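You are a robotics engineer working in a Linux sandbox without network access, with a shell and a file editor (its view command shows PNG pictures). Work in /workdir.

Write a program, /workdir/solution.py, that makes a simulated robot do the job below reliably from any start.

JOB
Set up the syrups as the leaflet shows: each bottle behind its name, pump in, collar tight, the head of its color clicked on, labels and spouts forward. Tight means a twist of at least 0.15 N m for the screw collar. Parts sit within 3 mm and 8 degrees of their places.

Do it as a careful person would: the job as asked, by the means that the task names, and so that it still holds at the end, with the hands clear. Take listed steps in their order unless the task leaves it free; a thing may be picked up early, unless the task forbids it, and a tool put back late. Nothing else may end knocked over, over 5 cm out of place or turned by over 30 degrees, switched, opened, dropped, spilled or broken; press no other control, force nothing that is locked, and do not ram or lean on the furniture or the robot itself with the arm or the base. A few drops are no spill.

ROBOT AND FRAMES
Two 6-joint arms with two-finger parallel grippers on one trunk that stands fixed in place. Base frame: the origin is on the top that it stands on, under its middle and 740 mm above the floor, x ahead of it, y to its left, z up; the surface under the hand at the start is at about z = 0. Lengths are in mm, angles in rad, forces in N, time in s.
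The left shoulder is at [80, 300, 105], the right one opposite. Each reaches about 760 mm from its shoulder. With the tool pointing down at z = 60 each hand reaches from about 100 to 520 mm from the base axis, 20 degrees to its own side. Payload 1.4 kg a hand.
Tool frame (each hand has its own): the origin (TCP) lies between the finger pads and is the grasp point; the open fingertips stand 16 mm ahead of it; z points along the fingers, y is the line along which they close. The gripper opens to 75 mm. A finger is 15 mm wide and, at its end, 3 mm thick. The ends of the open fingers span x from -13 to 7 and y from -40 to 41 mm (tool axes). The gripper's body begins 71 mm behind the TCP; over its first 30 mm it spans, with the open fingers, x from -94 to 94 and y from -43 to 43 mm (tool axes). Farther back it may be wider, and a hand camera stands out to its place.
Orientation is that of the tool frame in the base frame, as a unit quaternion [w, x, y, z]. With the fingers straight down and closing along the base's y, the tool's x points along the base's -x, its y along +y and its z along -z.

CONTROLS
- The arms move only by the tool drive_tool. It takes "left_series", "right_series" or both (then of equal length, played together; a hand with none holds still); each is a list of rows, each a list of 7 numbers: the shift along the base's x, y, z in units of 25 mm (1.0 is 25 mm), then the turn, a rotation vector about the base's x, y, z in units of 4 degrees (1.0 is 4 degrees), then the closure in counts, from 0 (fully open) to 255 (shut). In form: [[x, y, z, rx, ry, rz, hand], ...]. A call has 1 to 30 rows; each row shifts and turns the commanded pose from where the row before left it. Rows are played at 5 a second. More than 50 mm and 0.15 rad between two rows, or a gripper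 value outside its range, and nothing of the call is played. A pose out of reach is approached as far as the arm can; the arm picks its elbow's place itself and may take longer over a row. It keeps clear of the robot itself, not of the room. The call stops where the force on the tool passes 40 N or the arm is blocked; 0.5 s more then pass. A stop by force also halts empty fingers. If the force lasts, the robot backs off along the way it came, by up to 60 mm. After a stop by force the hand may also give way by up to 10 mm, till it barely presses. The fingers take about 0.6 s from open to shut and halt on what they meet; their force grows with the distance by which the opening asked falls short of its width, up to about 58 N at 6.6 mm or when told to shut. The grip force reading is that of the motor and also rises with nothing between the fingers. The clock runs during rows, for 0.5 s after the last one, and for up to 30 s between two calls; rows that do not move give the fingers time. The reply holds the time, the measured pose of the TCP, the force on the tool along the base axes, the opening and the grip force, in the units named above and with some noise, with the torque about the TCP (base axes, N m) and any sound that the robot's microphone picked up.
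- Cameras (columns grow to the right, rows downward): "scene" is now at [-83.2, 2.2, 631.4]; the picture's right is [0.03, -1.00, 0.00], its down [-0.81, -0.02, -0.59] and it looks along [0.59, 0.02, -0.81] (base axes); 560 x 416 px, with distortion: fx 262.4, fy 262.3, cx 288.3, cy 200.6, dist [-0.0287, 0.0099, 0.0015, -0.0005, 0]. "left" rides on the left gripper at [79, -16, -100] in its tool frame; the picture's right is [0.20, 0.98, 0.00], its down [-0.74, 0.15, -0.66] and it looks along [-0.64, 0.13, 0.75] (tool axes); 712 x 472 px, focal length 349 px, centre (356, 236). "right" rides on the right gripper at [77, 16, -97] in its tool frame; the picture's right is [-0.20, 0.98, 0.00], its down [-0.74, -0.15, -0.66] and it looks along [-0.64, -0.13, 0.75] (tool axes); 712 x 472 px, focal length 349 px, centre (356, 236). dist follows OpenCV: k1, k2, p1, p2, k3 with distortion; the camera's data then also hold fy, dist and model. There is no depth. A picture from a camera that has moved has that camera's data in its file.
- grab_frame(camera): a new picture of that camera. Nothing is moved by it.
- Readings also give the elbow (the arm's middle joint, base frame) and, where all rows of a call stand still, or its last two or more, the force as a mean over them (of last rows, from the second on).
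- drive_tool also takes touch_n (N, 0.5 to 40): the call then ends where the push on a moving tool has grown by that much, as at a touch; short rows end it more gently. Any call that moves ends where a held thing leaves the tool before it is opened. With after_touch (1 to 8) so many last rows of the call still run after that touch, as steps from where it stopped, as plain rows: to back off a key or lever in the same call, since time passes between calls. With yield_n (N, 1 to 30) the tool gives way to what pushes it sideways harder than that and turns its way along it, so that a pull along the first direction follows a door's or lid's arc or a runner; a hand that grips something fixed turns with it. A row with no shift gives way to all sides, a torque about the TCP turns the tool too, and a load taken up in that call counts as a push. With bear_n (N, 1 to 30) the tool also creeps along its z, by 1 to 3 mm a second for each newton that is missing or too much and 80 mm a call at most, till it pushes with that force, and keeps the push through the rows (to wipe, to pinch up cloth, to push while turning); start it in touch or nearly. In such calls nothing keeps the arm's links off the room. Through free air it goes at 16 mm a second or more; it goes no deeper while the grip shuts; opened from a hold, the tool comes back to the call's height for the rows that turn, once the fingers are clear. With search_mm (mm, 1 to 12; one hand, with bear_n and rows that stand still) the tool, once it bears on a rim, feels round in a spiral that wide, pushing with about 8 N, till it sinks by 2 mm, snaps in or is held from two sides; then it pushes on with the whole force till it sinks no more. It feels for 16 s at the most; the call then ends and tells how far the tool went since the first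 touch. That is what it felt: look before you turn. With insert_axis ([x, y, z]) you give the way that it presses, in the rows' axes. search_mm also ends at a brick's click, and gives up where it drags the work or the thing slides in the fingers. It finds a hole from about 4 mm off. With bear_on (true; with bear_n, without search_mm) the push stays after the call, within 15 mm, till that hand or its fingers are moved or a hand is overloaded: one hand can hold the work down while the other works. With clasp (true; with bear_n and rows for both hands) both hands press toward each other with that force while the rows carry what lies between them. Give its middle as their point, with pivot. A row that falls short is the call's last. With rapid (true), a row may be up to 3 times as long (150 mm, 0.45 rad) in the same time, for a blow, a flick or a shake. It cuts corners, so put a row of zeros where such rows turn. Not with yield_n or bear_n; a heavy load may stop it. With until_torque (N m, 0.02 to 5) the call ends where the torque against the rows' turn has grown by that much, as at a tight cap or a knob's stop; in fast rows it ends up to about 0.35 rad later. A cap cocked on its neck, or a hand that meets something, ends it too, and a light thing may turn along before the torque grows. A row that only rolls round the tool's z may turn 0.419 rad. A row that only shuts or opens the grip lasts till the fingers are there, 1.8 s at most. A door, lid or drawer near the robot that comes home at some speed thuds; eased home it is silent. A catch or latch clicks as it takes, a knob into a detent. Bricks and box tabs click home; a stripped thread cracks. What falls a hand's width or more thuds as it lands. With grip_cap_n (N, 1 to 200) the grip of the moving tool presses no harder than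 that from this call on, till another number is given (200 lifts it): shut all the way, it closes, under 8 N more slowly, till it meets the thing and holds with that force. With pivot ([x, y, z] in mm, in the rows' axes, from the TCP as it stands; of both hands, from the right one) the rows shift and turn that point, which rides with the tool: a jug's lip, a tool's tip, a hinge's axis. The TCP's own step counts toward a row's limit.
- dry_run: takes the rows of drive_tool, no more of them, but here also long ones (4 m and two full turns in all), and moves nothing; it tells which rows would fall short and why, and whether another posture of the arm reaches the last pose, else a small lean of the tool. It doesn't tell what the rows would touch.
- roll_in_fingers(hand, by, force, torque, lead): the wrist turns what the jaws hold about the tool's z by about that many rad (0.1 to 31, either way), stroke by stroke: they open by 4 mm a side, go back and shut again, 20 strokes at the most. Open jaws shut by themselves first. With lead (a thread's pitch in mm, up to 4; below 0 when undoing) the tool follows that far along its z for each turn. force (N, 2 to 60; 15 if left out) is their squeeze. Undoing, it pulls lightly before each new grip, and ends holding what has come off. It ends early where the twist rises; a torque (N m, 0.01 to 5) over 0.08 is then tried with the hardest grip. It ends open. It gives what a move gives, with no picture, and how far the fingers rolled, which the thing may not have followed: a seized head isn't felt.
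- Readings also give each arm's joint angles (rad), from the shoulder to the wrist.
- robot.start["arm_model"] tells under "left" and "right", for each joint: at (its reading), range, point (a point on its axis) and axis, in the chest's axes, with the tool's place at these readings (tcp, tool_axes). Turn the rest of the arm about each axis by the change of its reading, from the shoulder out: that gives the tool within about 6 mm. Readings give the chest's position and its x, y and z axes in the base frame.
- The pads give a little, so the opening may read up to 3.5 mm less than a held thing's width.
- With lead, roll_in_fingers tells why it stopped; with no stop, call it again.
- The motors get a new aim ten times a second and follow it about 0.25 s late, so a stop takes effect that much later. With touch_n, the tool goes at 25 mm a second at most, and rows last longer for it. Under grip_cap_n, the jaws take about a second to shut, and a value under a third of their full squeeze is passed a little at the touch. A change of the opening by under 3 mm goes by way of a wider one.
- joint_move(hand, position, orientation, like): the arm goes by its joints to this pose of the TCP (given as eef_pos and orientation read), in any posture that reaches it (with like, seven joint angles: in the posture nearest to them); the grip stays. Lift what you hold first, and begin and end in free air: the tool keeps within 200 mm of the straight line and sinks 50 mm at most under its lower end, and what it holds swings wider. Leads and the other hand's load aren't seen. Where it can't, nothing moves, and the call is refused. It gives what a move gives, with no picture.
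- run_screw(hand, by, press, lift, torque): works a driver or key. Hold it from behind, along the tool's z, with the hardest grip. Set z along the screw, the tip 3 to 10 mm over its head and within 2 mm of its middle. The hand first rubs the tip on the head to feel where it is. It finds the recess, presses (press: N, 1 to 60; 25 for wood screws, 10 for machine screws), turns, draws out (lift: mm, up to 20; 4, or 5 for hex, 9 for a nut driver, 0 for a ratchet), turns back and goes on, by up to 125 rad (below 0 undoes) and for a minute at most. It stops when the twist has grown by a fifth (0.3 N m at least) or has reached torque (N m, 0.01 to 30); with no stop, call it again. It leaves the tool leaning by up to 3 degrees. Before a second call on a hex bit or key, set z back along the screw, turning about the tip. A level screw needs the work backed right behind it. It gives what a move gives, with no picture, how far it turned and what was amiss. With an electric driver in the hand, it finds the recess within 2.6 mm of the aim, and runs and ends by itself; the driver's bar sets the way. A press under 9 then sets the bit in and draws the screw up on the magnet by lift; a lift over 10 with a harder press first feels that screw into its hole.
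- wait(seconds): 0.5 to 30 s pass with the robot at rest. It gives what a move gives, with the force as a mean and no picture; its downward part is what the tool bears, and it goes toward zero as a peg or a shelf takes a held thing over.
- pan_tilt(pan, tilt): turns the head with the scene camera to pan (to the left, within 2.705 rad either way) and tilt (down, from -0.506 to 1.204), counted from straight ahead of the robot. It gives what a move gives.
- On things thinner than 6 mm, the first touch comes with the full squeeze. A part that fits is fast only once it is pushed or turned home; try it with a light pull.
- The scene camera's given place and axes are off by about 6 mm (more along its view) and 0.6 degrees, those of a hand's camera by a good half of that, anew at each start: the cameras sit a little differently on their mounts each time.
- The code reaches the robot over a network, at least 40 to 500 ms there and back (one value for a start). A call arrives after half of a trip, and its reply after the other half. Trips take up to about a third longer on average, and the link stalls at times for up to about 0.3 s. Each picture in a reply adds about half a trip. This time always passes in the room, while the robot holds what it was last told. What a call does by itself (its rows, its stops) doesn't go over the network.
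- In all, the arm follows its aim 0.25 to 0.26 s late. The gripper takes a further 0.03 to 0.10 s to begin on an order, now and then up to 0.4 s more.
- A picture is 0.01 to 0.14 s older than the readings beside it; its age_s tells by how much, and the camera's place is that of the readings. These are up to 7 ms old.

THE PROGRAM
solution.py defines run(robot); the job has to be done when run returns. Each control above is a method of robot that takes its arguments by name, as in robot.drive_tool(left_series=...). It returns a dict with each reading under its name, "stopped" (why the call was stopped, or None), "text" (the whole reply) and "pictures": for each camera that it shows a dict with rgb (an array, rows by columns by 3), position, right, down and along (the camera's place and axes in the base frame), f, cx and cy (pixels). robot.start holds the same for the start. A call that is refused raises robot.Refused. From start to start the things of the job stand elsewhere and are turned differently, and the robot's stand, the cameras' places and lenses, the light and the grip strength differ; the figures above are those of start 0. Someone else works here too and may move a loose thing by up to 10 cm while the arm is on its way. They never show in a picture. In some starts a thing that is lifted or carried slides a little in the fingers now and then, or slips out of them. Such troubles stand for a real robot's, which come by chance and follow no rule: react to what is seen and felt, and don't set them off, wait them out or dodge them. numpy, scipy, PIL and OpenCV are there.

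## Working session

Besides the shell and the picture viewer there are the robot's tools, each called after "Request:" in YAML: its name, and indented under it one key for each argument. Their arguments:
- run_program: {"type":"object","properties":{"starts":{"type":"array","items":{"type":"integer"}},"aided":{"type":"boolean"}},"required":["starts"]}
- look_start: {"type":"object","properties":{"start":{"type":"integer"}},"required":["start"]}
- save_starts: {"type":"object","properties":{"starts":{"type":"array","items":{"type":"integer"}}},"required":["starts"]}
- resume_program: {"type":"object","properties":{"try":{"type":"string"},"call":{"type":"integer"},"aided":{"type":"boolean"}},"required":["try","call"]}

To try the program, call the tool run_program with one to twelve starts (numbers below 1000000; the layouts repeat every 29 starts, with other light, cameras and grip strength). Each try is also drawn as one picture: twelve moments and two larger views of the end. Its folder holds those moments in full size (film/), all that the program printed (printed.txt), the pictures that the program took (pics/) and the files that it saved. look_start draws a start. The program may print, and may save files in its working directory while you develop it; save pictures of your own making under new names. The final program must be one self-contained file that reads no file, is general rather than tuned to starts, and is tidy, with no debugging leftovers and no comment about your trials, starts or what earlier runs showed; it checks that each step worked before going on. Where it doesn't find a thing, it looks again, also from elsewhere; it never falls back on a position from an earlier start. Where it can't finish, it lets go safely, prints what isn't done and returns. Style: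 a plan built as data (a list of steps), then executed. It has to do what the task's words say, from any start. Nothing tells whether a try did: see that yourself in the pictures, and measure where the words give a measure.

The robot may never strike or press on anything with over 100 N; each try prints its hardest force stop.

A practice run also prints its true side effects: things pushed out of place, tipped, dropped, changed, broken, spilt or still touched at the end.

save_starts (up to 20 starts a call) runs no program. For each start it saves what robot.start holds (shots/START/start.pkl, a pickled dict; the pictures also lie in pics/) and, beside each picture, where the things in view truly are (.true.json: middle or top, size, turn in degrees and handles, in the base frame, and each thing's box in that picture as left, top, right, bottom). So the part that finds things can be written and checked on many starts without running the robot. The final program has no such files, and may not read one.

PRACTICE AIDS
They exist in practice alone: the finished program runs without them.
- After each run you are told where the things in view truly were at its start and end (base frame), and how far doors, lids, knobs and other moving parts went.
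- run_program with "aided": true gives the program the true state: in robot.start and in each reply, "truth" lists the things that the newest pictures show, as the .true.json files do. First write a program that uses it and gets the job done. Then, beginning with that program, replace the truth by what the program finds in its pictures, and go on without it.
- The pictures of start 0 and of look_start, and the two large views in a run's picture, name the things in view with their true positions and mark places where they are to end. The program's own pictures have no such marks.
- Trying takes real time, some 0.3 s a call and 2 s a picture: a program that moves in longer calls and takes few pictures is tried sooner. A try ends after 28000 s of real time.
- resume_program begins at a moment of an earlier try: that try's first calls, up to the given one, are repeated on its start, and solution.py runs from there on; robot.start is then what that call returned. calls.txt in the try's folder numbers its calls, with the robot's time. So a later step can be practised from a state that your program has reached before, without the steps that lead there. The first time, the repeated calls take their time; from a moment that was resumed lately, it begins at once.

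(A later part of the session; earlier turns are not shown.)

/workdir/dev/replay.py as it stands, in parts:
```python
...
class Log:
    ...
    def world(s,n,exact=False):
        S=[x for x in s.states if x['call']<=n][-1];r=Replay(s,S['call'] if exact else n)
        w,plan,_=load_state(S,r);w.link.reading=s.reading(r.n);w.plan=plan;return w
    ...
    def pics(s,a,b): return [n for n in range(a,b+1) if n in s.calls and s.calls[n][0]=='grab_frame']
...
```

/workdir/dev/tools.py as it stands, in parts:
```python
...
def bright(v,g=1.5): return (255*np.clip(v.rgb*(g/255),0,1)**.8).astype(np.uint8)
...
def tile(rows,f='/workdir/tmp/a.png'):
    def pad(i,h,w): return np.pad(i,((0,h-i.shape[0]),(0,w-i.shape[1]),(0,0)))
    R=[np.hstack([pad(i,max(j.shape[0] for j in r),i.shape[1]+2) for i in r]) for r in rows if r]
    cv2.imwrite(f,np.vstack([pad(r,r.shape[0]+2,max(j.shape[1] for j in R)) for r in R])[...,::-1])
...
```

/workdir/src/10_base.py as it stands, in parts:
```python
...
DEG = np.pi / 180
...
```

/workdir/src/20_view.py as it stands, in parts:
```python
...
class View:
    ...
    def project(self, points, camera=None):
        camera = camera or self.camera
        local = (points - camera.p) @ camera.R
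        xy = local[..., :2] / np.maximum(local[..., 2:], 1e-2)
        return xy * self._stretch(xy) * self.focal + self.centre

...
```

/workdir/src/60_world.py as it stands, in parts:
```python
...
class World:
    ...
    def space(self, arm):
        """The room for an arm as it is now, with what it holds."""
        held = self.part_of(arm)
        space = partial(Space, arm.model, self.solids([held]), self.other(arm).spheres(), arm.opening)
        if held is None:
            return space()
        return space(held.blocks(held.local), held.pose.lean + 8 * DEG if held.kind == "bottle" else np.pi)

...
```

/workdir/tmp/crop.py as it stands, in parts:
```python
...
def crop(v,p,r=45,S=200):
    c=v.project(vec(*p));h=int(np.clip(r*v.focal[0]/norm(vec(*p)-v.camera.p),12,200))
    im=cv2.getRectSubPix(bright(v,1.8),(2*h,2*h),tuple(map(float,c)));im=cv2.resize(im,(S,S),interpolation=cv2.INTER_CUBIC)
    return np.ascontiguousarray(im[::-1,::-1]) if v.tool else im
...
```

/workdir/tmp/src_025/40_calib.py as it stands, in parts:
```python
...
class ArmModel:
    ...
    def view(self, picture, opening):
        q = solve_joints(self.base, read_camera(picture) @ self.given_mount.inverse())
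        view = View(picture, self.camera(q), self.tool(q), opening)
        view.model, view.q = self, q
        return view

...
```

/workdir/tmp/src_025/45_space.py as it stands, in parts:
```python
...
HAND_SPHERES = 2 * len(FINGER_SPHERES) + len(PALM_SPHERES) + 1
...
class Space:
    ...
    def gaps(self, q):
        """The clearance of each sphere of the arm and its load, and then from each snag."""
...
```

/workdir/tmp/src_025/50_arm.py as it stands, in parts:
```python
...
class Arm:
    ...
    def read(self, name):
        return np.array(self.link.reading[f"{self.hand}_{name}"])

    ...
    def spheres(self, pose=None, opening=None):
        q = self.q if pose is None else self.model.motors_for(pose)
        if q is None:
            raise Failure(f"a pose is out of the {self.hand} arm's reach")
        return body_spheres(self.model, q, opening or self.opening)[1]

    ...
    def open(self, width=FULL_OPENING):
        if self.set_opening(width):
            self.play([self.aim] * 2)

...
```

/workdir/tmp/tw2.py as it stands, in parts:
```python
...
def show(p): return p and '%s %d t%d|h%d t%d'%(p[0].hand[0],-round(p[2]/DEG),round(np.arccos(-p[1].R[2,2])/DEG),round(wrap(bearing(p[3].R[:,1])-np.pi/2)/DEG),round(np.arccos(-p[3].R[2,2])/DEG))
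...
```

```bash
cd /workdir; for s in 1 17; do echo == $s; awk '/drop pump/{f=1} f' runs/026_start$s/out.txt | grep -v " aim \| hold \| site \|lower from" | cut -c1-190 | head -64; done
```

```text
== 1
>> 105 t=228 cpu=85 wall=392 drop pump 1
    105 close_on pump right [ 523. -345.  155.] h-12 t54
    108 confirm pump [-1.6 -1.6  0.8] [ 0.  0. -0.] [err [-8.7 -1.3  0.8] tilt 0.0/0.0 yaw -12/-12]
    111 confirm pump [1.3 0.8 0.1] [ 0.   0.  -0.4] [err [-7.4 -0.5  0.1] tilt 0.0/0.0 yaw -12/-12]
    114 closed 12.1 [ 0.4 -0.2  0.8] [-0.1 -0.   0. ]
   # 117 ['heard: thud']
   # 118 ['heard: thud']
Could not drop pump 1: dropped on purpose.
    121 hunt pump [278. -64. 149.]
    129 lying 4 160 0.59 l85 d-162 [210.  -3.   4.] 0.25 l85 d2 [ 91. -23.   2.] 0.06 l85 d68 [ 279. -306.    3.]
    136 lying 3 130 0.80 l85 d-162 [200.  -6.   5.] 0.35 l85 d6 [106. -23.   3.]
    136 found pump None [200.  -6.   5.] [err [-7.7  2.   2.3] tilt 85.3/85.0 yaw -162/16]
>> 136 t=310 cpu=117 wall=495 fix pump 1
    137 close_on pump left [ 69. -48.  21.] h-162 t40
    143 confirm pump [ 1.6 -0.7  0.4] [ 0.  -0.   0.4] [err [-5.9  0.7  2.7] tilt 85.3/85.0 yaw -162/16]
Could not fix pump 1: the pump is not where it should be.
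    148 hunt pump [200.  -6.   5.]
    155 lying 4 160 0.75 l85 d-162 [199.  -6.   6.] 0.36 l85 d27 [-12. -98.   4.] 0.24 l85 d3 [ 93. -23.   2.]
    162 lying 3 130 0.80 l85 d-162 [200.  -6.   6.] 0.47 l85 d8 [-27. -56.   4.] 0.42 l85 d6 [106. -23.   3.]
    162 found pump None [200.  -6.   6.] [err [-8.   1.8  2.5] tilt 85.3/85.0 yaw -162/16]
>> 162 t=396 cpu=144 wall=589 fix pump 1
    163 close_on pump left [ 68. -49.  21.] h-162 t40
    169 confirm pump [ 1.9 -0.4  0.2] [ 0.  -0.   0.4] [err [-5.9  0.8  2.7] tilt 85.3/85.0 yaw -162/16]
Could not fix pump 1: the pump is not where it should be.
    173 hunt pump [200.  -6.   6.]
    180 lying 4 160 0.74 l85 d-162 [199.  -6.   6.] 0.34 l85 d12 [-23. -63.   4.] 0.34 l85 d23 [-36. -95.   5.]
    187 lying 3 130 0.78 l85 d-162 [199.  -6.   5.] 0.46 l85 d8 [-26. -56.   4.] 0.44 l85 d6 [107. -24.   3.]
    187 found pump None [199.  -6.   5.] [err [-8.6  2.5  1.8] tilt 85.3/85.0 yaw -162/16]
>> 187 t=478 cpu=173 wall=678 fix pump 1
    188 close_on pump left [ 68. -48.  21.] h-162 t40
    194 confirm pump [ 2.3 -1.1  0.4] [-0.   0.   0.4] [err [-6.2  0.7  2.2] tilt 85.3/85.0 yaw -162/16]
Could not fix pump 1: the pump is not where it should be.
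    198 hunt pump [199.  -6.   5.]
    205 lying 4 160 0.74 l85 d-162 [199.  -6.   6.] 0.35 l85 d27 [ -8. -98.   4.] 0.30 l85 d-158 [233.   9.   3.]
    212 lying 3 130 0.79 l85 d-162 [199.  -5.   4.] 0.46 l85 d8 [-26. -56.   4.] 0.41 l85 d6 [104. -24.   3.]
    212 found pump None [199.  -5.   4.] [err [-8.4  3.1  1.2] tilt 85.3/85.0 yaw -162/16]
>> 212 t=564 cpu=206 wall=779 drop collar 0
    212 close_on collar right [ 332. -251.   22.] h10 t31
    215 confirm collar [ 0.7 -1.8 -0.1] [0. 0. 0.] [err [-7.8 -0.6 -0.1] tilt 0.0/0.0 yaw 0/24]
    217 confirm collar [0.3 0.4 0.1] [0. 0. 0.] [err [-7.5 -0.2  0.1] tilt 0.0/0.0 yaw 0/24]
    218 closed 34.1 [-0.5 -0.3  0.1] [ 0.3 -0.1 -0.2]
   # 221 ['heard: thud']
Could not drop collar 0: dropped on purpose.
    224 hunt collar [ 294. -150.  199.]
    232 lying 4 160 0.49 l90 d171 [ 178. -118.   13.] 0.31 l90 d170 [ 406. -293.   18.] 0.29 l90 d-179 [ 368. -286.   19.]
    239 lying 3 45 0.63 l0 d0 [ 171. -113.    2.] 0.51 l90 d-75 [ 168. -106.   14.]
    239 found collar None [ 171. -113.   22.] [err [-9.   1.7  2. ] tilt 180.0/180.0 yaw -180/-22]
>> 239 t=642 cpu=217 wall=861 fix collar 0
    239 close_on collar left [ 169. -104.   18.] h-80 t50
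The lemon head has been moved.
Could not fix collar 0: things have been moved.
>> 246 t=665 cpu=219 wall=881 fix collar 0
    246 close_on collar right [ 162. -116.   18.] h20 t50
    250 confirm collar [1.2 1.3 0.1] [0. 0. 0.] [err [-7.7  2.9  2. ] tilt 180.0/180.0 yaw -180/-22]
    252 confirm collar [1.  0.6 0. ] [0. 0. 0.] [err [-7.9  2.2  2. ] tilt 180.0/180.0 yaw -180/-22]
    253 closed 34.1 [ 2.1  0.8 -0.4] [ 0.3 -0.   0. ]
    254 release ('[ 250. -440.   28.] h60 t45', 85)
    263 lowered 3.9 [-0.4 -0.3  3.9] [-0.6  0.7  0.2] lag [-0.6 -0.   5.4] [-0.3  1.   0.1] [ 4.3  3.5 14.7]
    266 hunt collar [ 252. -437.   25.]
    273 lying 4 160 0.80 l90 d120 [ 232. -487.   18.]
    279 lying 3 45 0.92 l0 d0 [ 230. -482.    3.] 0.70 l90 d-94 [ 230. -472.   15.]
    279 found collar None [ 230. -482.   23.] [err [-8.8  1.4  3. ] tilt 180.0/180.0 yaw -180/23]
    279 close_on collar right [ 233. -478.   20.] h60 t40
    282 confirm collar [-1.3  0.6 -0.6] [ 0.  0. -0.] [err [-10.1   2.    2.5] tilt 180.0/180.0 yaw -180/23]
== 17
>> 106 t=204 cpu=83 wall=380 drop pump 1
    106 close_on pump right [ 466. -424.  155.] h-7 t60
    109 confirm pump [-0.4 -1.   0.3] [ 0.   0.  -0.2] [err [-9.5 -5.3  0.3] tilt 0.0/0.0 yaw 3/3]
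    112 confirm pump [1.1 0.3 0.3] [ 0.   0.  -0.2] [err [-8.4 -5.   0.3] tilt 0.0/0.0 yaw 3/3]
    113 closed 12.4 [-0.6 -0.7  1.4] [ 0.  -0.5  0.6]
   # 116 ['heard: thud']
   # 117 ['heard: thud']
Could not drop pump 1: dropped on purpose.
    120 hunt pump [ 226. -193.  149.]
    128 lying 4 160 0.40 l85 d-177 [ 279. -190.    5.] 0.31 l85 d-169 [ 314. -180.    3.] 0.24 l85 d33 [ 166. -256.    3.]
    136 lying 3 130 0.63 l85 d2 [  44. -198.    7.] 0.55 l85 d-177 [ 270. -188.    4.] 0.34 l85 d-166 [ 365. -152.    4.]
    136 found pump None [  44. -198.    7.] [err [-65.9  -5.6  -1.2] tilt 85.3/93.0 yaw 2/0]
>> 136 t=283 cpu=114 wall=480 fix pump 1
    137 close_on pump right [ 151. -195.   22.] h2 t0
    140 confirm pump [ 0.6 -0.6  0.1] [-0.   0.   0.5] [err [-65.3  -5.6  -1.1] tilt 85.3/93.0 yaw 2/0]
Could not fix pump 1: the right arm was stopped: something holds the hand back.
>> 144 t=306 cpu=115 wall=499 fix pump 1
    145 close_on pump right [ 150. -195.   21.] h2 t15
    147 confirm pump [ 1.8 -0.2  0.2] [-0.   0.  -0.1] [err [-64.1  -6.   -1. ] tilt 85.3/93.0 yaw 2/0]
    149 confirm pump [ 0.7 -2.  -0. ] [0.  0.  1.1] [err [-65.3  -5.9  -1.2] tilt 85.3/93.0 yaw 3/0]
Could not fix pump 1: the pump is not where it should be.
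    155 hunt pump [  44. -198.    7.]
    163 lying 4 160 0.58 l85 d160 [ 259. -248.    2.] 0.34 l85 d145 [ 280. -258.    3.] 0.30 l85 d42 [ 125. -316.    2.]
    171 lying 3 130 0.56 l85 d-173 [ 269. -177.    5.] 0.45 l85 d-0 [  41. -191.    5.] 0.36 l85 d-9 [ 154. -173.    3.]
    171 found pump None [ 269. -177.    5.] [err [-10.5   0.2  -3.4] tilt 85.3/93.0 yaw -173/-1]
>> 171 t=379 cpu=144 wall=587 fix pump 1
    172 close_on pump right [ 124. -196.   22.] h7 t20
    175 confirm pump [-3.4 -5.9 -0.6] [ 0. -0. -3.] [err [-14.3  -1.3  -3.9] tilt 85.3/93.0 yaw -176/-1]
    183 confirm pump [-1.3 -3.  -0.5] [ 0. -0. -1.] [err [-12.   -1.4  -3.9] tilt 85.3/93.0 yaw -174/-1]
    187 closed 12.7 [-2.  -0.8 -0.8] [ 0.7  0.5 -1.3]
    188 release ('[210. 160.  23.] h30 t20', 85)
    204 lowered -3.0 [ 0.8 -0.2 -3. ] [ 0.4 -0.3 -0.1] lag [ 2.9 -0.3  4.8] [ 0.6 -0.1 -0.1] [1.1 5.1 9.5]
    207 hunt pump [338. 234.   4.]
    214 lying 4 160 0.63 l85 d-152 [344. 235.   3.] 0.32 l85 d30 [124. 109.   3.] 0.26 l85 d-161 [272. 141.   3.]
    222 lying 3 130 0.72 l85 d-152 [344. 234.   4.] 0.40 l85 d36 [140. 102.   2.] 0.29 l85 d35 [278. 193.   3.]
    222 found pump None [344. 234.   4.] [err [-9.8 -4.1  0.6] tilt 85.3/85.0 yaw -152/33]
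    222 close_on pump left [217. 166.  21.] h-152 t20
    225 confirm pump [ 0.6  0.7 -0. ] [0.  0.  0.3] [err [-9.1 -3.8  0.6] tilt 85.3/85.0 yaw -151/33]
    228 confirm pump [-0.9  0.6  0.1] [ 0.  -0.   0.5] [err [-10.4  -4.2   0.8] tilt 85.3/85.0 yaw -151/33]
    230 closed 12.2 [ 1.4 -0.4  0.5] [-0.2 -0.3  0.6]
    278 lowered -0.6 [ 2.8 -1.6 -0.6] [-0.6 -0.7  0.4] lag [ 3.2 -0.6  6.8] [-0.9 -1.3  0.7] [-2.8  1.7  5.1]
RESULT pump [err [  -8.1   -3.7 -133. ] tilt 0.0/1.0 yaw -50/175]
Done: fix pump 1.
>> 281 t=591 cpu=205 wall=868 drop collar 0
    281 close_on collar right [ 428. -188.   22.] h60 t39
The collar has been moved.
Could not drop collar 0: things have been moved.
>> 285 t=598 cpu=206 wall=876 fix collar 0
    287 confirm collar [-0.6  1.6 -0.3] [0. 0. 0.] [err [-9.6 -3.8 -0.3] tilt 0.0/0.0 yaw 0/-6]
RESULT collar [err [-9.6 -3.8  0. ] tilt 0.0/0.0 yaw 0/-6]
Done: fix collar 0.
>> 287 t=602 cpu=207 wall=881 drop head 1
    287 close_on raspberry head right [171.   9.  22.] h123 t47
    291 confirm raspberry head [-1.1  1.8  0.9] [ 0.   0.  -0.2] [err [-10.1  -1.7   0.9] tilt 0.0/0.0 yaw -57/-57]
    294 confirm raspberry head [0.8 1.5 0.1] [ 0.   0.  -1.2] [err [-9.1 -0.   0.1] tilt 0.0/0.0 yaw -58/-57]
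    297 closed 24.6 [-0.1  1.9  0.8] [ 0.6 -0.1  0.5]
Could not drop head 1: the right arm has no free way.
>> 299 t=626 cpu=209 wall=906 fix head 1
RESULT raspberry head [err [-7.3 -0.3 35.3] tilt 0.8/0.0 yaw -59/-57]
Done: fix head 1.
>> 299 t=626 cpu=209 wall=906 drop collar 2
    299 close_on collar right [ 179. -422.   22.] h-80 t31
    303 confirm collar [-0.9 -2.4  0.5] [0. 0. 0.] [err [-10.4  -6.3   0.5] tilt 0.0/0.0 yaw 0/7]
    307 confirm collar [ 0.2 -0.2  0.4] [0. 0. 0.] [err [-10.2  -6.5   0.4] tilt 0.0/0.0 yaw 0/7]
```

```bash
cd /workdir; F='grep -v " aim \| hold \| site \|lower from\| hunt \| front \|closed\|^Done"'; echo == 1; awk '/^    282 confirm/{f=1} f' runs/026_start1/out.txt | eval $F | grep -v confirm | cut -c1-135 | head -75; for s in 9 12; do echo == $s; awk '/drop pump/{f=1} f' runs/026_start$s/out.txt | eval $F | grep -v confirm | cut -c1-135 | head -60; done
```

```text
== 1
Could not fix collar 0: the collar is not where it should be.
    296 lying 4 160 0.74 l90 d132 [ 234. -487.   18.]
    302 lying 3 45 0.92 l0 d0 [ 230. -482.    3.] 0.72 l90 d84 [ 228. -491.   15.]
    302 found collar None [ 230. -482.   23.] [err [-9.1  1.4  3.5] tilt 180.0/180.0 yaw -180/23]
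>> 302 t=796 cpu=247 wall=1054 fix collar 0
    302 close_on collar right [ 232. -478.   20.] h60 t40
   # 313 ['stopped in row 1 (right hand): the force on the tool passed its limit at 40 N (the readings are from after the stop); the co
Could not fix collar 0: the right arm was stopped: stopped in row 1 (right hand): the force on the tool passed its limit at 40 N (the r
>> 316 t=821 cpu=249 wall=1077 drop head 1
    316 close_on raspberry head left [273.  99.  22.] h30 t39
   # 325 ['heard: thud']
Could not drop head 1: dropped on purpose.
    337 lying 4 160 0.63 l180 d-95 [230. -89.  25.] 0.45 l85 d-145 [240. -79.  12.] 0.41 l85 d-108 [239. -75.  11.]
    344 lying 3 45 0.84 l180 d37 [229. -91.  27.] 0.61 l0 d0 [229. -91.  -0.] 0.53 l85 d-41 [222. -79.  12.]
    344 found raspberry head None [229. -91.  27.] [err [ 4.7 26.8  6.2] tilt 180.0/85.0 yaw -143/22]
>> 344 t=903 cpu=275 wall=1173 fix head 1
    344 close_on raspberry head left [226. -86.  25.] h-53 t50
    356 release ('[130.  40.  20.] h60 t40', 90)
    363 lowered 8.6 [-0.8 -2.9  8.6] [-1.9  0.6 -0.3] lag [-0.4 -2.1  4.7] [-1.1  0.7 -0.2] [ 3.7 -2.4  1.3]
    373 lying 4 160 0.82 l85 d-114 [126.  37.  13.] 0.56 l180 d167 [122.  24.  26.] 0.51 l85 d86 [120.  12.  13.]
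    380 lying 3 45 0.80 l85 d-113 [126.  35.  12.] 0.59 l0 d0 [120.  19.  -5.] 0.59 l85 d86 [119.  11.  13.]
    380 found raspberry head None [126.  35.  12.] [err [-143.2   52.4   -2.3] tilt 85.3/0.0 yaw -22/-36]
    380 close_on raspberry head right [121.  22.  18.] h68 t50
Could not fix head 1: the right arm was stopped: something holds the hand back.
>> 391 t=1065 cpu=327 wall=1400 fix head 1
    391 close_on raspberry head right [122.  24.  20.] h68 t35
Could not fix head 1: the raspberry head is not where it should be.
    402 lying 4 160 0.82 l85 d-123 [137.  55.  13.] 0.54 l85 d79 [127.  32.  13.] 0.49 l180 d157 [133.  42.  26.]
    409 lying 3 45 0.80 l85 d-123 [137.  54.  12.] 0.57 l85 d-124 [137.  53.  12.] 0.54 l0 d0 [127.  36.  -7.]
    409 found raspberry head None [137.  54.  12.] [err [-132.7   73.8   -1.8] tilt 85.3/0.0 yaw -31/-36]
>> 409 t=1122 cpu=353 wall=1476 fix head 1
    409 close_on raspberry head right [133.  47.  21.] h59 t15
    417 release ('[170.  40.  21.] h-30 t30', 40)
    424 lowered 4.6 [0.1 0.4 4.6] [ 0.2  0.  -0. ] lag [1.4 1.8 4.1] [ 0.2 -0.1 -0.1] [ 2.5  2.2 14.5]
    434 lying 4 160 0.76 l85 d167 [174.  55.  13.] 0.49 l180 d91 [164.  61.  25.] 0.44 l85 d10 [149.  56.  12.]
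    441 lying 3 45 0.82 l85 d167 [176.  55.  13.] 0.57 l180 d90 [166.  58.  24.] 0.48 l85 d10 [150.  57.  14.]
    441 found raspberry head None [176.  55.  13.] [err [-104.2  -21.    -1. ] tilt 85.3/0.0 yaw -102/30]
    441 close_on raspberry head right [165.  57.  20.] h-12 t40
The lemon head has been moved.
Could not fix head 1: things have been moved.
>> 446 t=1265 cpu=407 wall=1665 drop collar 2
    446 close_on collar right [ 268. -285.   22.] h-20 t31
   # 455 ['heard: thud']
Could not drop collar 2: dropped on purpose.
    466 lying 4 160 0.40 l90 d86 [ 151. -120.   18.] 0.22 l90 d-84 [293. 102.  18.] 0.21 l90 d84 [292.  17.  18.]
    473 lying 3 45 0.77 l0 d0 [ 148. -137.    2.] 0.51 l90 d-155 [ 155. -134.   17.]
    473 found collar None [ 148. -137.   22.] [err [-130.6  149.8    1.6] tilt 180.0/0.0 yaw 180/19]
>> 473 t=1332 cpu=419 wall=1739 fix collar 2
    473 close_on collar right [ 150. -147.   18.] h100 t50
The lemon head has been moved.
Could not fix collar 2: things have been moved.
>> 477 t=1342 cpu=421 wall=1748 fix collar 2
    477 close_on collar right [ 150. -147.   18.] h100 t50
    484 release ('[ 290. -280.   29.] h-90 t45', 85)
    493 lowered 2.8 [0.4 0.4 2.8] [ 0.4  0.1 -0.1] lag [0.9 0.6 4.4] [ 0.5  0.2 -0. ] [ 2.5 -1.7 16.5]
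    504 lying 4 160 0.39 l90 d-11 [ 281. -227.   13.] 0.32 l90 d-166 [ 409. -297.   18.] 0.31 l90 d52 [ 369. -378.   17.]
    512 lying 3 45 0.78 l0 d0 [ 290. -230.    2.] 0.61 l90 d68 [ 285. -240.   14.]
    512 found collar None [ 290. -230.   22.] [err [11.2 57.3  2. ] tilt 180.0/0.0 yaw 180/19]
    512 close_on collar left [ 283. -224.   18.] h-40 t50
    522 release ('[290. 480.  30.] h150 t45', 85)
    533 lowered -0.4 [ 0.5 -0.3 -0.4] [-0.4 -0.3 -0.1] lag [ 1.2 -0.8  4.5] [-0.5 -0.6  0.1] [-1.  -2.5 13.3]
    544 lying 4 160 0.61 l90 d-32 [294. 489.  17.] 0.26 l90 d-13 [157. 610.  17.] 0.26 l90 d159 [306. 602.  18.]
    552 lying 3 45 0.71 l90 d148 [311. 479.  17.] 0.66 l0 d0 [303. 485.   7.]
    552 found collar None [294. 490.  17.] [err [ 23.9 771.8   6.9] tilt 90.0/0.0 yaw -32/19]
    552 close_on collar left [304. 484.  23.] h-32 t25
    560 release ('[ 250. -280.   20.] h-60 t50', 15)
    575 lowered -3.5 [ 1.3 -2.8 -3.5] [-1.1 -0.5  0. ] lag [ 1.8 -8.  11.7] [-2.9 -1.   0.1] [-0.5  3.   5.5]
    585 lying 4 160 0.49 l90 d84 [ 235. -458.   18.] 0.42 l90 d-1 [ 238. -288.   16.] 0.38 l90 d123 [ 415. -291.   18.]
    593 lying 3 45 0.78 l0 d0 [ 252. -288.    1.] 0.64 l90 d52 [ 246. -296.   12.]
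    593 found collar None [ 252. -288.    1.] [err [-26.6  -0.8   1.1] tilt 0.0/0.0 yaw -0/19]
RESULT collar [err [-26.7  -1.1   0. ] tilt 0.0/0.0 yaw -0/19]
>> 596 t=1642 cpu=476 wall=2103 drop head 3
    596 close_on lavender head right [253. -28.  22.] h-26 t31
   # 607 ['heard: thud']
Could not drop head 3: dropped on purpose.
== 9
>> 106 t=195 cpu=84 wall=368 drop pump 1
    106 close_on pump right [ 512. -450.  155.] h-1 t54
Could not drop pump 1: a pose is out of the right arm's reach.
>> 117 t=214 cpu=85 wall=389 fix pump 1
    161 lowered -2.0 [ 3.1  1.7 -2. ] [ 0.2 -0.7  0.3] lag [2.4 0.1 3.5] [ 0.3 -1.   0. ] [1.  0.  6.5]
RESULT pump [err [   4.2   -7.2 -138. ] tilt 0.0/0.0 yaw 30/30]
>> 164 t=258 cpu=89 wall=448 drop collar 0
    164 close_on collar right [ 305. -439.   22.] h-30 t31
The mint head has been moved.
Could not drop collar 0: things have been moved.
>> 168 t=265 cpu=90 wall=455 fix collar 0
RESULT collar [err [ 3.1 -9.1  0. ] tilt 0.0/0.0 yaw 0/107]
>> 170 t=268 cpu=91 wall=459 drop head 1
    170 close_on raspberry head right [266. -63.  22.] h-18 t39
   # 183 ['heard: thud']
Could not drop head 1: dropped on purpose.
    194 lying 4 160 0.70 l180 d74 [315. -89.  24.] 0.60 l85 d153 [323. -94.  15.] 0.49 l85 d-34 [305. -83.  11.]
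    201 lying 3 45 0.73 l180 d75 [315. -91.  25.] 0.51 l85 d85 [ 315. -104.   12.] 0.46 l0 d0 [315. -91.  -1.]
    201 found raspberry head None [315. -91.  25.] [err [ 5.2 -8.3  1.3] tilt 180.0/180.0 yaw -105/75]
>> 201 t=353 cpu=118 wall=557 fix head 1
    201 close_on raspberry head left [310. -89.  23.] h-15 t50
The lavender head has been moved.
Could not fix head 1: things have been moved.
>> 207 t=374 cpu=119 wall=574 fix head 1
    207 close_on raspberry head left [310. -89.  23.] h-15 t50
    218 release ('[170. -80.  19.] h30 t45', 84)
    225 lowered 12.5 [ 0.3 -0.6 12.5] [-0.5  1.4  0.2] lag [ 0.5 -0.7  9.6] [-0.4  1.3  0.2] [ 2.3  1.3 12.5]
    235 lying 4 160 0.74 l85 d-149 [160. -61.  12.] 0.43 l85 d54 [142. -78.  12.] 0.35 l180 d132 [147. -64.  24.]
    242 lying 3 45 0.93 l85 d-148 [160. -61.  13.] 0.61 l180 d135 [153. -67.  22.] 0.60 l85 d-149 [160. -61.  13.]
    242 found raspberry head None [160. -61.  13.] [err [ 4.1 -6.2  2. ] tilt 85.3/85.0 yaw -57/11]
    242 close_on raspberry head right [150. -68.  19.] h33 t45
The lavender head has been moved.
Could not fix head 1: things have been moved.
>> 246 t=483 cpu=163 wall=720 fix head 1
    246 close_on raspberry head right [150. -68.  19.] h33 t45
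   # 248 ['stopped in row 8 (right hand): the force on the tool passed its limit at 44 N (the readings are from after the stop); the co
Could not fix head 1: the right arm was stopped: stopped in row 8 (right hand): the force on the tool passed its limit at 44 N (the rea
>> 250 t=491 cpu=164 wall=728 drop collar 2
    250 close_on collar right [ 267. -582.   22.] h-50 t31
   # 262 ['heard: thud']
Could not drop collar 2: dropped on purpose.
    273 lying 4 160 0.32 l90 d106 [342. -56.  18.] 0.25 l90 d-72 [ 267. -120.   18.] 0.24 l90 d107 [275. -79.  18.]
    332 lying 32 None 0.64 l90 d141 [ 248. -232.   18.] 0.37 l90 d107 [ 256. -368.   18.] 0.19 l90 d169 [135. 499.  17.]
    338 lying 3 45 0.64 l90 d-39 [ 233. -219.   19.] 0.45 l0 d0 [ 245. -225.    3.]
    338 found collar None [ 248. -231.   19.] [err [ 4.3 -7.   1.2] tilt 90.0/90.0 yaw 141/140]
>> 338 t=697 cpu=237 wall=1000 fix collar 2
    338 close_on collar left [ 236. -222.   22.] h-39 t50
    348 release ('[450. 480.  20.] h-90 t40', 0)
    360 lowered -0.4 [ 0.8  0.2 -0.4] [ 0.8  0.1 -0.6] lag [1.9 0.9 9.3] [ 0.9  0.1 -0.6] [ 3.8 -2.2 18.3]
    369 lying 4 160 0.57 l90 d21 [433. 477.  16.] 0.49 l90 d88 [413. 459.  17.] 0.20 l90 d-59 [374. 466.  18.]
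    375 lying 3 45 0.68 l0 d0 [452. 484.  -1.] 0.40 l90 d-113 [454. 489.  13.] 0.25 l90 d38 [417. 493.  17.]
    375 found collar None [452. 484.  -1.] [err [ 9.4 -8.4 -1.3] tilt 0.0/0.0 yaw 0/75]
RESULT collar [err [ 8.5 -7.5  0. ] tilt 0.0/0.0 yaw 0/75]
>> 378 t=775 cpu=249 wall=1102 drop head 3
    378 close_on lavender head right [277. -91.  22.] h-2 t31
   # 392 ['heard: thud']
Could not drop head 3: dropped on purpose.
    403 lying 4 160 0.73 l85 d84 [189.  34.  12.] 0.63 l85 d-24 [135.  44.  10.] 0.52 l180 d144 [191.  50.  24.]
    410 lying 3 45 0.90 l85 d85 [190.  33.  12.] 0.62 l180 d160 [189.  45.  25.] 0.61 l85 d85 [190.  33.  12.]
    410 found lavender head None [190.  33.  12.] [err [ 5.4 -7.2  1.1] tilt 85.3/85.0 yaw -7/-74]
== 12
>> 106 t=197 cpu=85 wall=376 drop pump 1
    106 close_on pump right [ 405. -290.  155.] h-13 t48
   # 117 ['heard: thud']
Could not drop pump 1: dropped on purpose.
    130 lying 4 160 0.74 l85 d107 [201. -72.   5.] 0.41 l85 d-79 [136. 185.   2.] 0.27 l85 d-79 [177.  26.   3.]
    137 lying 3 130 0.74 l85 d108 [201. -71.   4.] 0.37 l85 d-67 [177.  -8.   3.] 0.33 l85 d-72 [171.  20.   3.]
    137 found pump None [201. -71.   4.] [err [-2.8  1.8  0.9] tilt 85.3/85.0 yaw 108/108]
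>> 137 t=271 cpu=115 wall=472 fix pump 1
    138 close_on pump right [158.  64.  22.] h108 t0
    147 release ('[ 450. -480.   24.] h-120 t0', 85)
    160 lowered -4.7 [ 0.5  0.5 -4.7] [ 0.6 -0.3 -0.1] lag [0.4 0.7 5.3] [ 0.5 -0.5 -0.1] [ 1.9 -2.5 11.4]
    169 lying 4 160 0.58 l85 d-119 [ 527. -364.    3.] 0.32 l85 d126 [ 530. -489.    3.] 0.30 l85 d110 [ 514. -467.    2.]
    175 lying 3 130 0.72 l85 d-121 [ 525. -358.    5.] 0.41 l85 d63 [ 486. -431.    2.] 0.36 l85 d64 [ 418. -560.    3.]
    175 found pump None [ 525. -358.    5.] [err [-3.7  2.4  1.6] tilt 85.3/85.0 yaw -121/-120]
    175 close_on pump right [ 451. -481.   22.] h-121 t20
    227 lowered 0.0 [1.9 3.2 0. ] [ 0.7 -0.5  0. ] lag [1.2 1.8 5.7] [ 1.2 -0.7 -0.2] [-1.5 -2.4  4.2]
RESULT pump [err [  -2.1    2.  -137. ] tilt 0.0/0.0 yaw 50/60]
>> 230 t=456 cpu=159 wall=700 drop collar 0
    230 close_on collar right [ 213. -244.   22.] h70 t31
   # 242 ['heard: thud']
Could not drop collar 0: dropped on purpose.
    251 lying 4 160 0.67 l90 d-95 [207. 114.  18.] 0.41 l90 d-2 [112.  98.  19.] 0.31 l90 d176 [170. 164.  18.]
    259 lying 3 45 0.39 l90 d-59 [205. 103.  18.] 0.36 l0 d0 [210.  94.   4.]
    259 found collar None [210.  94.   4.] [err [-1.4  2.4 -2.5] tilt 0.0/31.0 yaw -0/41]
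>> 259 t=524 cpu=174 wall=782 fix collar 0
RESULT collar [err [ 0.2  3.2 -7. ] tilt 0.0/31.0 yaw -0/41]
>> 262 t=530 cpu=175 wall=789 drop head 1
    262 close_on raspberry head left [155. 129.  22.] h-5 t39
   # 271 ['heard: thud']
Could not drop head 1: dropped on purpose.
    281 lying 4 160 0.33 l85 d10 [171.  68.   8.] 0.29 l85 d-174 [194.  47.   9.] 0.26 l85 d175 [193. 100.  10.]
    288 lying 3 45 0.69 l0 d0 [180.  72.   1.] 0.39 l85 d-18 [170.  75.  12.] 0.22 l85 d-29 [169. 107.  10.]
    288 found raspberry head None [180.  72.   1.] [err [-2.7  2.6  0.8] tilt 0.0/0.0 yaw -111/-110]
>> 288 t=601 cpu=203 wall=879 fix head 1
RESULT raspberry head [err [-2.7  2.6  0.8] tilt 0.0/0.0 yaw -111/-110]
>> 288 t=601 cpu=203 wall=879 drop collar 2
    288 close_on collar right [ 207. -317.   22.] h-70 t31
Could not drop collar 2: the right arm has no free way.
>> 298 t=625 cpu=205 wall=908 fix collar 2
RESULT collar [err [-5.8  1.  37.2] tilt 0.4/0.0 yaw -0/-14]
>> 298 t=625 cpu=205 wall=908 drop head 3
    298 close_on lavender head left [123.  53.  22.] h-40 t39
   # 309 ['heard: thud']
Could not drop head 3: dropped on purpose.
    319 lying 4 160 0.76 l85 d-176 [208. -77.  11.] 0.63 l85 d-178 [209. -83.   9.] 0.55 l180 d104 [196. -66.  24.]
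    326 lying 3 45 0.92 l85 d-176 [209. -76.  12.] 0.61 l85 d-176 [209. -76.  12.] 0.60 l180 d107 [196. -77.  26.]
    326 found lavender head None [209. -76.  12.] [err [-1.9  2.3  1. ] tilt 85.3/85.0 yaw -85/-18]
>> 326 t=696 cpu=232 wall=1040 fix head 3
    348 lowered -0.6 [-0.3  1.8 -0.6] [ 0.4 -0.4 -0.2] lag [0.  2.3 4.6] [ 0.8 -0.4 -0.2] [-4.   0.  12.5]
    351 close_on lavender head left [196. -78.  18.] h5 t50
    359 release ('[370. 400.  20.] h120 t35', 2)
    371 lowered -4.0 [ 0.8 -1.6 -4. ] [-0.9 -0.4  0.1] lag [ 0.9 -2.2  4.1] [-0.8 -0.4  0.2] [0.1 4.4 6. ]
    383 lying 4 160 0.52 l180 d169 [375. 386.  23.] 0.52 l85 d-21 [360. 392.  11.] 0.52 l85 d-22 [360. 391.  11.]
    389 lying 3 45 0.86 l0 d0 [373. 386.  -0.] 0.59 l180 d-1 [373. 386.  24.] 0.50 l85 d-20 [359. 391.  11.]
    389 found lavender head None [373. 386.  -0.] [err [-3.5  2.  -0. ] tilt 0.0/0.0 yaw 52/52]
RESULT lavender head [err [-3.5  2.  -0. ] tilt 0.0/0.0 yaw 52/52]
All four syrups are set up.
```

```bash
cd /workdir; cat > tmp/d1.py <<'E'
exec(open('/workdir/tmp/crop.py').read().split("if __name__")[0])
np.set_printoptions(precision=0)
L=Log('026_start1');L.show(261,266);L.show(283,288);L.show(310,313);L.show(384,389)
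L=Log('026_start9');L.show(220,226);L.show(247,248)
E
python tmp/d1.py 2>&1 | cut -c1-250 | head -40; grep -h "^   # 313\|^   # 248" runs/026_start{1,9}/out.txt | cut -c1-600; ls runs/026_start9/pics | sed -n 1,3p; ls runs/026_start9/film | head -20
```

```text
261 r 1 [ 0.  1. -2.] 255 -> [ 250. -440.   31.]  h60 t46 w 34.1 F [ 0.  1. 14.] q [ -4.  19. 128.  55.  38. -52.] 
262 r 11 [-1.  0.  0.] 255 -> [ 250. -440.   33.]  h60 t46 w 34.1 F [ 7.  3. 14.] q [ -3.  19. 128.  55.  39. -52.] 
263 r 11 [ 1.  0. -1.] 255 -> [ 250. -440.   32.]  h60 t46 w 34.1 F [ 4.  4. 15.] q [ -4.  19. 128.  55.  39. -52.] 
264 r 5 [-2. -1.  9.] 255 -> [ 251. -440.   33.]  h60 t46 w 34.1 F [-2. -1.  2.] q [ -3.  19. 127.  55.  39. -52.] 
265 r 2 [-0.  0. -0.] 61 -> [ 250. -440.   33.]  h60 t46 w 57.2 F [-3.  0.  2.] q [ -3.  19. 127.  55.  39. -52.] 
266 r 8 [19. 37. 36.] 61 -> [ 270. -406.   71.]  h60 t46 w 57.2 F [-2. -2. -1.] q [  4.  19. 118.  70.  35. -44.] 
283 r 8 [-17. -34. -42.] 61 -> [ 230. -477.   22.]  h60 t40 w 56.8 F [ 2.  6. 11.] q [-14.  12. 134.  44.  37. -67.] 
284 r 2 [ 1.  0. -2.] 61 -> [ 230. -477.   22.]  h60 t40 w 56.6 F [-4.  6. 15.] q [-14.  12. 134.  44.  37. -67.] 
285 r 2 [ 1.  0. -2.] 61 -> [ 231. -478.   23.]  h60 t41 w 56.6 F [-5.  5. 19.] q [-14.  13. 134.  44.  38. -67.] 
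286 r 2 [ 0.  2. -4.] 61 -> [ 230. -477.   22.]  h60 t41 w 56.5 F [-1.  6. 23.] q [-14.  12. 134.  44.  38. -67.] 
287 r 2 [ 0.  0. -2.] 61 -> [ 230. -477.   21.]  h60 t41 w 56.5 F [-1.  7. 27.] q [-14.  12. 134.  44.  38. -67.] 
288 grab_frame {'camera': 'right'}
310 r 2 [ 0.  0. -1.] 61 -> [ 231. -477.   21.]  h60 t41 w 57.0 F [-2.  8. 24.] q [-14.  13. 134.  44.  37. -67.] 
311 grab_frame {'camera': 'right'}
312 r 2 [ 1.  1. -2.] 61 -> [ 231. -477.   21.]  h60 t40 w 57.0 F [-1. 11. 25.] q [-14.  12. 134.  43.  37. -67.] 
313 r 3 [-0.  0. -0.] 255 -> [ 233. -479.   23.]  h60 t41 w 35.7 F [7. 2. 9.] q [-14.  12. 134.  44.  38. -68.] stopped in row 1 (right hand): the force on the tool passed its limit at 40 N (the readings are from after the stop); the commanded pose i
384 grab_frame {'camera': 'right'}
385 r 8 [ 16.  44. -32.] 95 -> [121.  28.  22.]  h68 t51 w 46.7 F [-1. -5.  3.] q [ 85. -10. 151. -15.  11.  14.] 
386 r 3 [-0. -4. -4.] 95 -> [120.  28.  22.]  h68 t52 w 46.6 F [-1. -0.  6.] q [ 85. -10. 152. -17.  11.  14.] 
387 r 2 [ 1. -3. -3.] 95 -> [120.  28.  22.]  h68 t51 w 46.5 F [-2. -1.  3.] q [ 85. -10. 152. -16.  11.  14.] 
388 r 2 [ 1. -2. -2.] 95 -> [120.  28.  21.]  h69 t51 w 46.5 F [-0. -6.  5.] q [ 85. -10. 152. -15.  11.  14.] 
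389 r 2 [ 0. -0.  0.] 95 -> [120.  27.  20.]  h69 t51 w 46.6 F [-2.  0.  4.] q [ 85. -10. 152. -16.  11.  14.] 
220 l 5 [  0.  -2. -18.] 255 -> [170. -80.  34.]  h30 t45 w 20.9 F [-0.  0.  2.] q [-53.  34. 100.  52.  44. -80.] 
221 l 1 [-0.  0. -4.] 255 -> [169. -81.  30.]  h30 t45 w 20.9 F [0. 1. 5.] q [-53.  35. 100.  51.  45. -80.] 
222 l 1 [ 1.  1. -5.] 255 -> [170. -80.  30.]  h30 t45 w 20.9 F [-2.  3.  8.] q [-53.  35. 100.  51.  45. -80.] 
223 l 1 [ 0.  1. -4.] 255 -> [170. -81.  31.]  h30 t46 w 20.9 F [ 3. -1. 14.] q [-53.  35. 101.  50.  45. -80.] 
224 l 11 [ 0. -0.  1.] 255 -> [170. -81.  31.]  h30 t46 w 20.9 F [ 5. -0. 14.] q [-53.  35. 100.  51.  46. -79.] 
225 l 11 [-0. -0.  0.] 255 -> [170. -80.  32.]  h30 t46 w 20.9 F [ 2.  1. 12.] q [-53.  35. 100.  52.  46. -79.] 
226 l 6 [-0.  1. 13.] 255 -> [171. -80.  34.]  h30 t47 w 20.9 F [ 0. -0. -1.] q [-52.  35. 100.  52.  46. -79.] 
247 grab_frame {'camera': 'right'}
248 r 8 [ 32.  20. -42.] 95 -> [150. -72.  26.]  h34 t46 w 46.5 F [ 0. -1.  4.] q [ 87. -22. 152.  18.  37.  45.] stopped in row 8 (right hand): the force on the tool passed its limit at 44 N (the readings are from after the stop); the commanded pose
   # 313 ['stopped in row 1 (right hand): the force on the tool passed its limit at 40 N (the readings are from after the stop); the commanded pose is now the measured one']
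   # 248 ['stopped in row 8 (right hand): the force on the tool passed its limit at 44 N (the readings are from after the stop); the commanded pose is now the measured one']
000_left.json
000_left.png
000_right.json
00_0s.png
01_38s.png
02_95s.png
03_160s.png
04_223s.png
05_302s.png
06_438s.png
07_565s.png
08_731s.png
09_797s.png
10_898s.png
11_965s.png
```

```bash
cd /workdir; cat > tmp/d2.py <<'E'
exec(open('/workdir/tmp/crop.py').read().split("if __name__")[0])
np.set_printoptions(precision=0)
rows=[[]]
for run,n in (('026_start9',248),('026_start1',388)):
    L=Log(run);w=L.world(n);A=w.arms[1];S=A.spheres();g=w.space(A).gaps(A.q)
    print(run,'cam',S[HAND_SPHERES-1],'links',S[HAND_SPHERES:HAND_SPHERES+4].round().tolist(),'low',np.argsort(S[:,2]-S[:,3])[:14],np.sort(S[:,2]-S[:,3])[:14],'gaps',np.argsort(g)[:5],np.sort(g)[:5])
    P=[k for k in L.pics(n-25,n+40) if L.calls[k][1]['camera']=='scene'];print(P)
    for k in ([k for k in P if k<n][-1],[k for k in P if k>n][0]):
        v=L.view(w,k);print(k,[(t['name'][-4:],t['centre'],t.get('tilt')) for t in v.truth if t['centre'][0]<260])
        im=bright(v);c=v.project(S[[HAND_SPHERES-1,0],:3]).astype(int)
        for p in c: cv2.circle(im,tuple(p),4,(255,0,0),1)
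        rows[0].append(cv2.resize(im[200:400,200:420],None,fx=1.5,fy=1.5))
tile(rows)
import os
for d in sorted(glob.glob('/workdir/runs/025_start*'))[:12]:
    L=Log(os.path.basename(d));w=L.world(100);Q=[]
    for n,(c,k,r) in L.calls.items():
        if c=='drive_tool': w.link.reading=r;Q+=[a.q for a in w.arms]
    Q=np.array(Q)/DEG;print(Q[Q[:,2].argmax()],end=' ')
E
rm -f tmp/a.png; python tmp/d2.py 2>&1 | cut -c1-420 | head -20
```

```text
026_start9 cam [  19. -131.   38.   22.] links [[77.0, -73.0, 203.0, 40.0], [71.0, -156.0, 239.0, 46.0], [74.0, -104.0, 227.0, 42.0], [68.0, -195.0, 272.0, 40.0]] low [ 0  1 56  2  4  3  5  8  9  6  7 10 14 11] [14. 15. 16. 19. 20. 20. 21. 27. 28. 28. 29. 34. 35. 35.] gaps [0 4 2 1 8] [ 7.  8.  9. 11. 12.]
[229, 235, 267, 273]
235 [('head', [257.0, -226.0, 12.0], 0), ('head', [138.0, -50.0, 9.0], 85), ('llar', [252.0, -361.0, 10.0], 0)]
267 [('head', [258.0, -230.0, 12.0], 0), ('head', [145.0, -42.0, 9.0], 85), ('llar', [252.0, -361.0, 10.0], 0), ('llar', [236.0, -218.0, 18.0], 90)]
026_start1 cam [ 53. -92.  27.  22.] links [[87.0, -31.0, 204.0, 40.0], [80.0, -121.0, 211.0, 46.0], [84.0, -68.0, 216.0, 42.0], [77.0, -154.0, 251.0, 40.0]] low [56  1  0  5  3  4  2  9  8  7  6 15 14 11] [ 5. 12. 13. 17. 17. 18. 18. 23. 24. 26. 27. 30. 31. 31.] gaps [37 56 26 41 28] [ 0.  5. 10. 11. 20.]
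[367, 373, 396, 402, 428]
373 []
396 []
[  4. -26. 165. -31.  68.  16.] [ -7.   0. 159. -70.  58.  -1.] [-35. -40. 162.  -2.  26.  11.] [ 14. -24. 166. -38. -64. -17.] [-10.   4. 162. -77. -73.  -5.] [-46. -30. 159. -10.   5.   7.] [ 32. -36. 155. -20. -31.  -1.] Traceback (most recent call last):
  File "/workdir/tmp/d2.py", line 16, in <module>
    L=Log(os.path.basename(d));w=L.world(100);Q=[]
                                 ~~~~~~~^^^^^
  File "<string>", line 10, in world
IndexError: list index out of range
```

View /workdir/tmp/a.png

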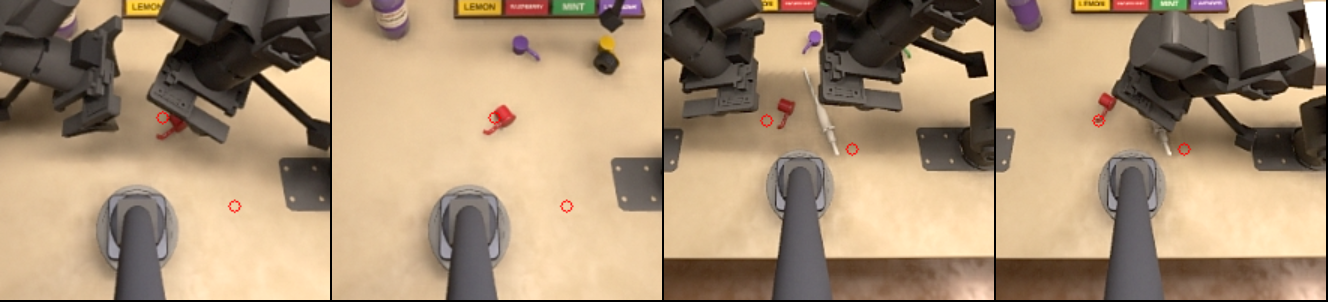

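```bash
cd /workdir; wc -l src/*.py; ls runs | tail -20 | head -30
```

```text
   213 src/10_base.py
   275 src/20_view.py
   124 src/30_shapes.py
   229 src/40_calib.py
   228 src/45_space.py
   174 src/50_arm.py
   279 src/55_things.py
   378 src/60_world.py
   606 src/70_handling.py
   279 src/80_job.py
  2785 total
024_start10
024_start18
024_start23
024_start62
025_start116
025_start117
025_start118
025_start120
025_start126
025_start129
025_start130
025_start133
025_start134
025_start139
025_start141
025_start144
026_start1
026_start12
026_start17
026_start9
```

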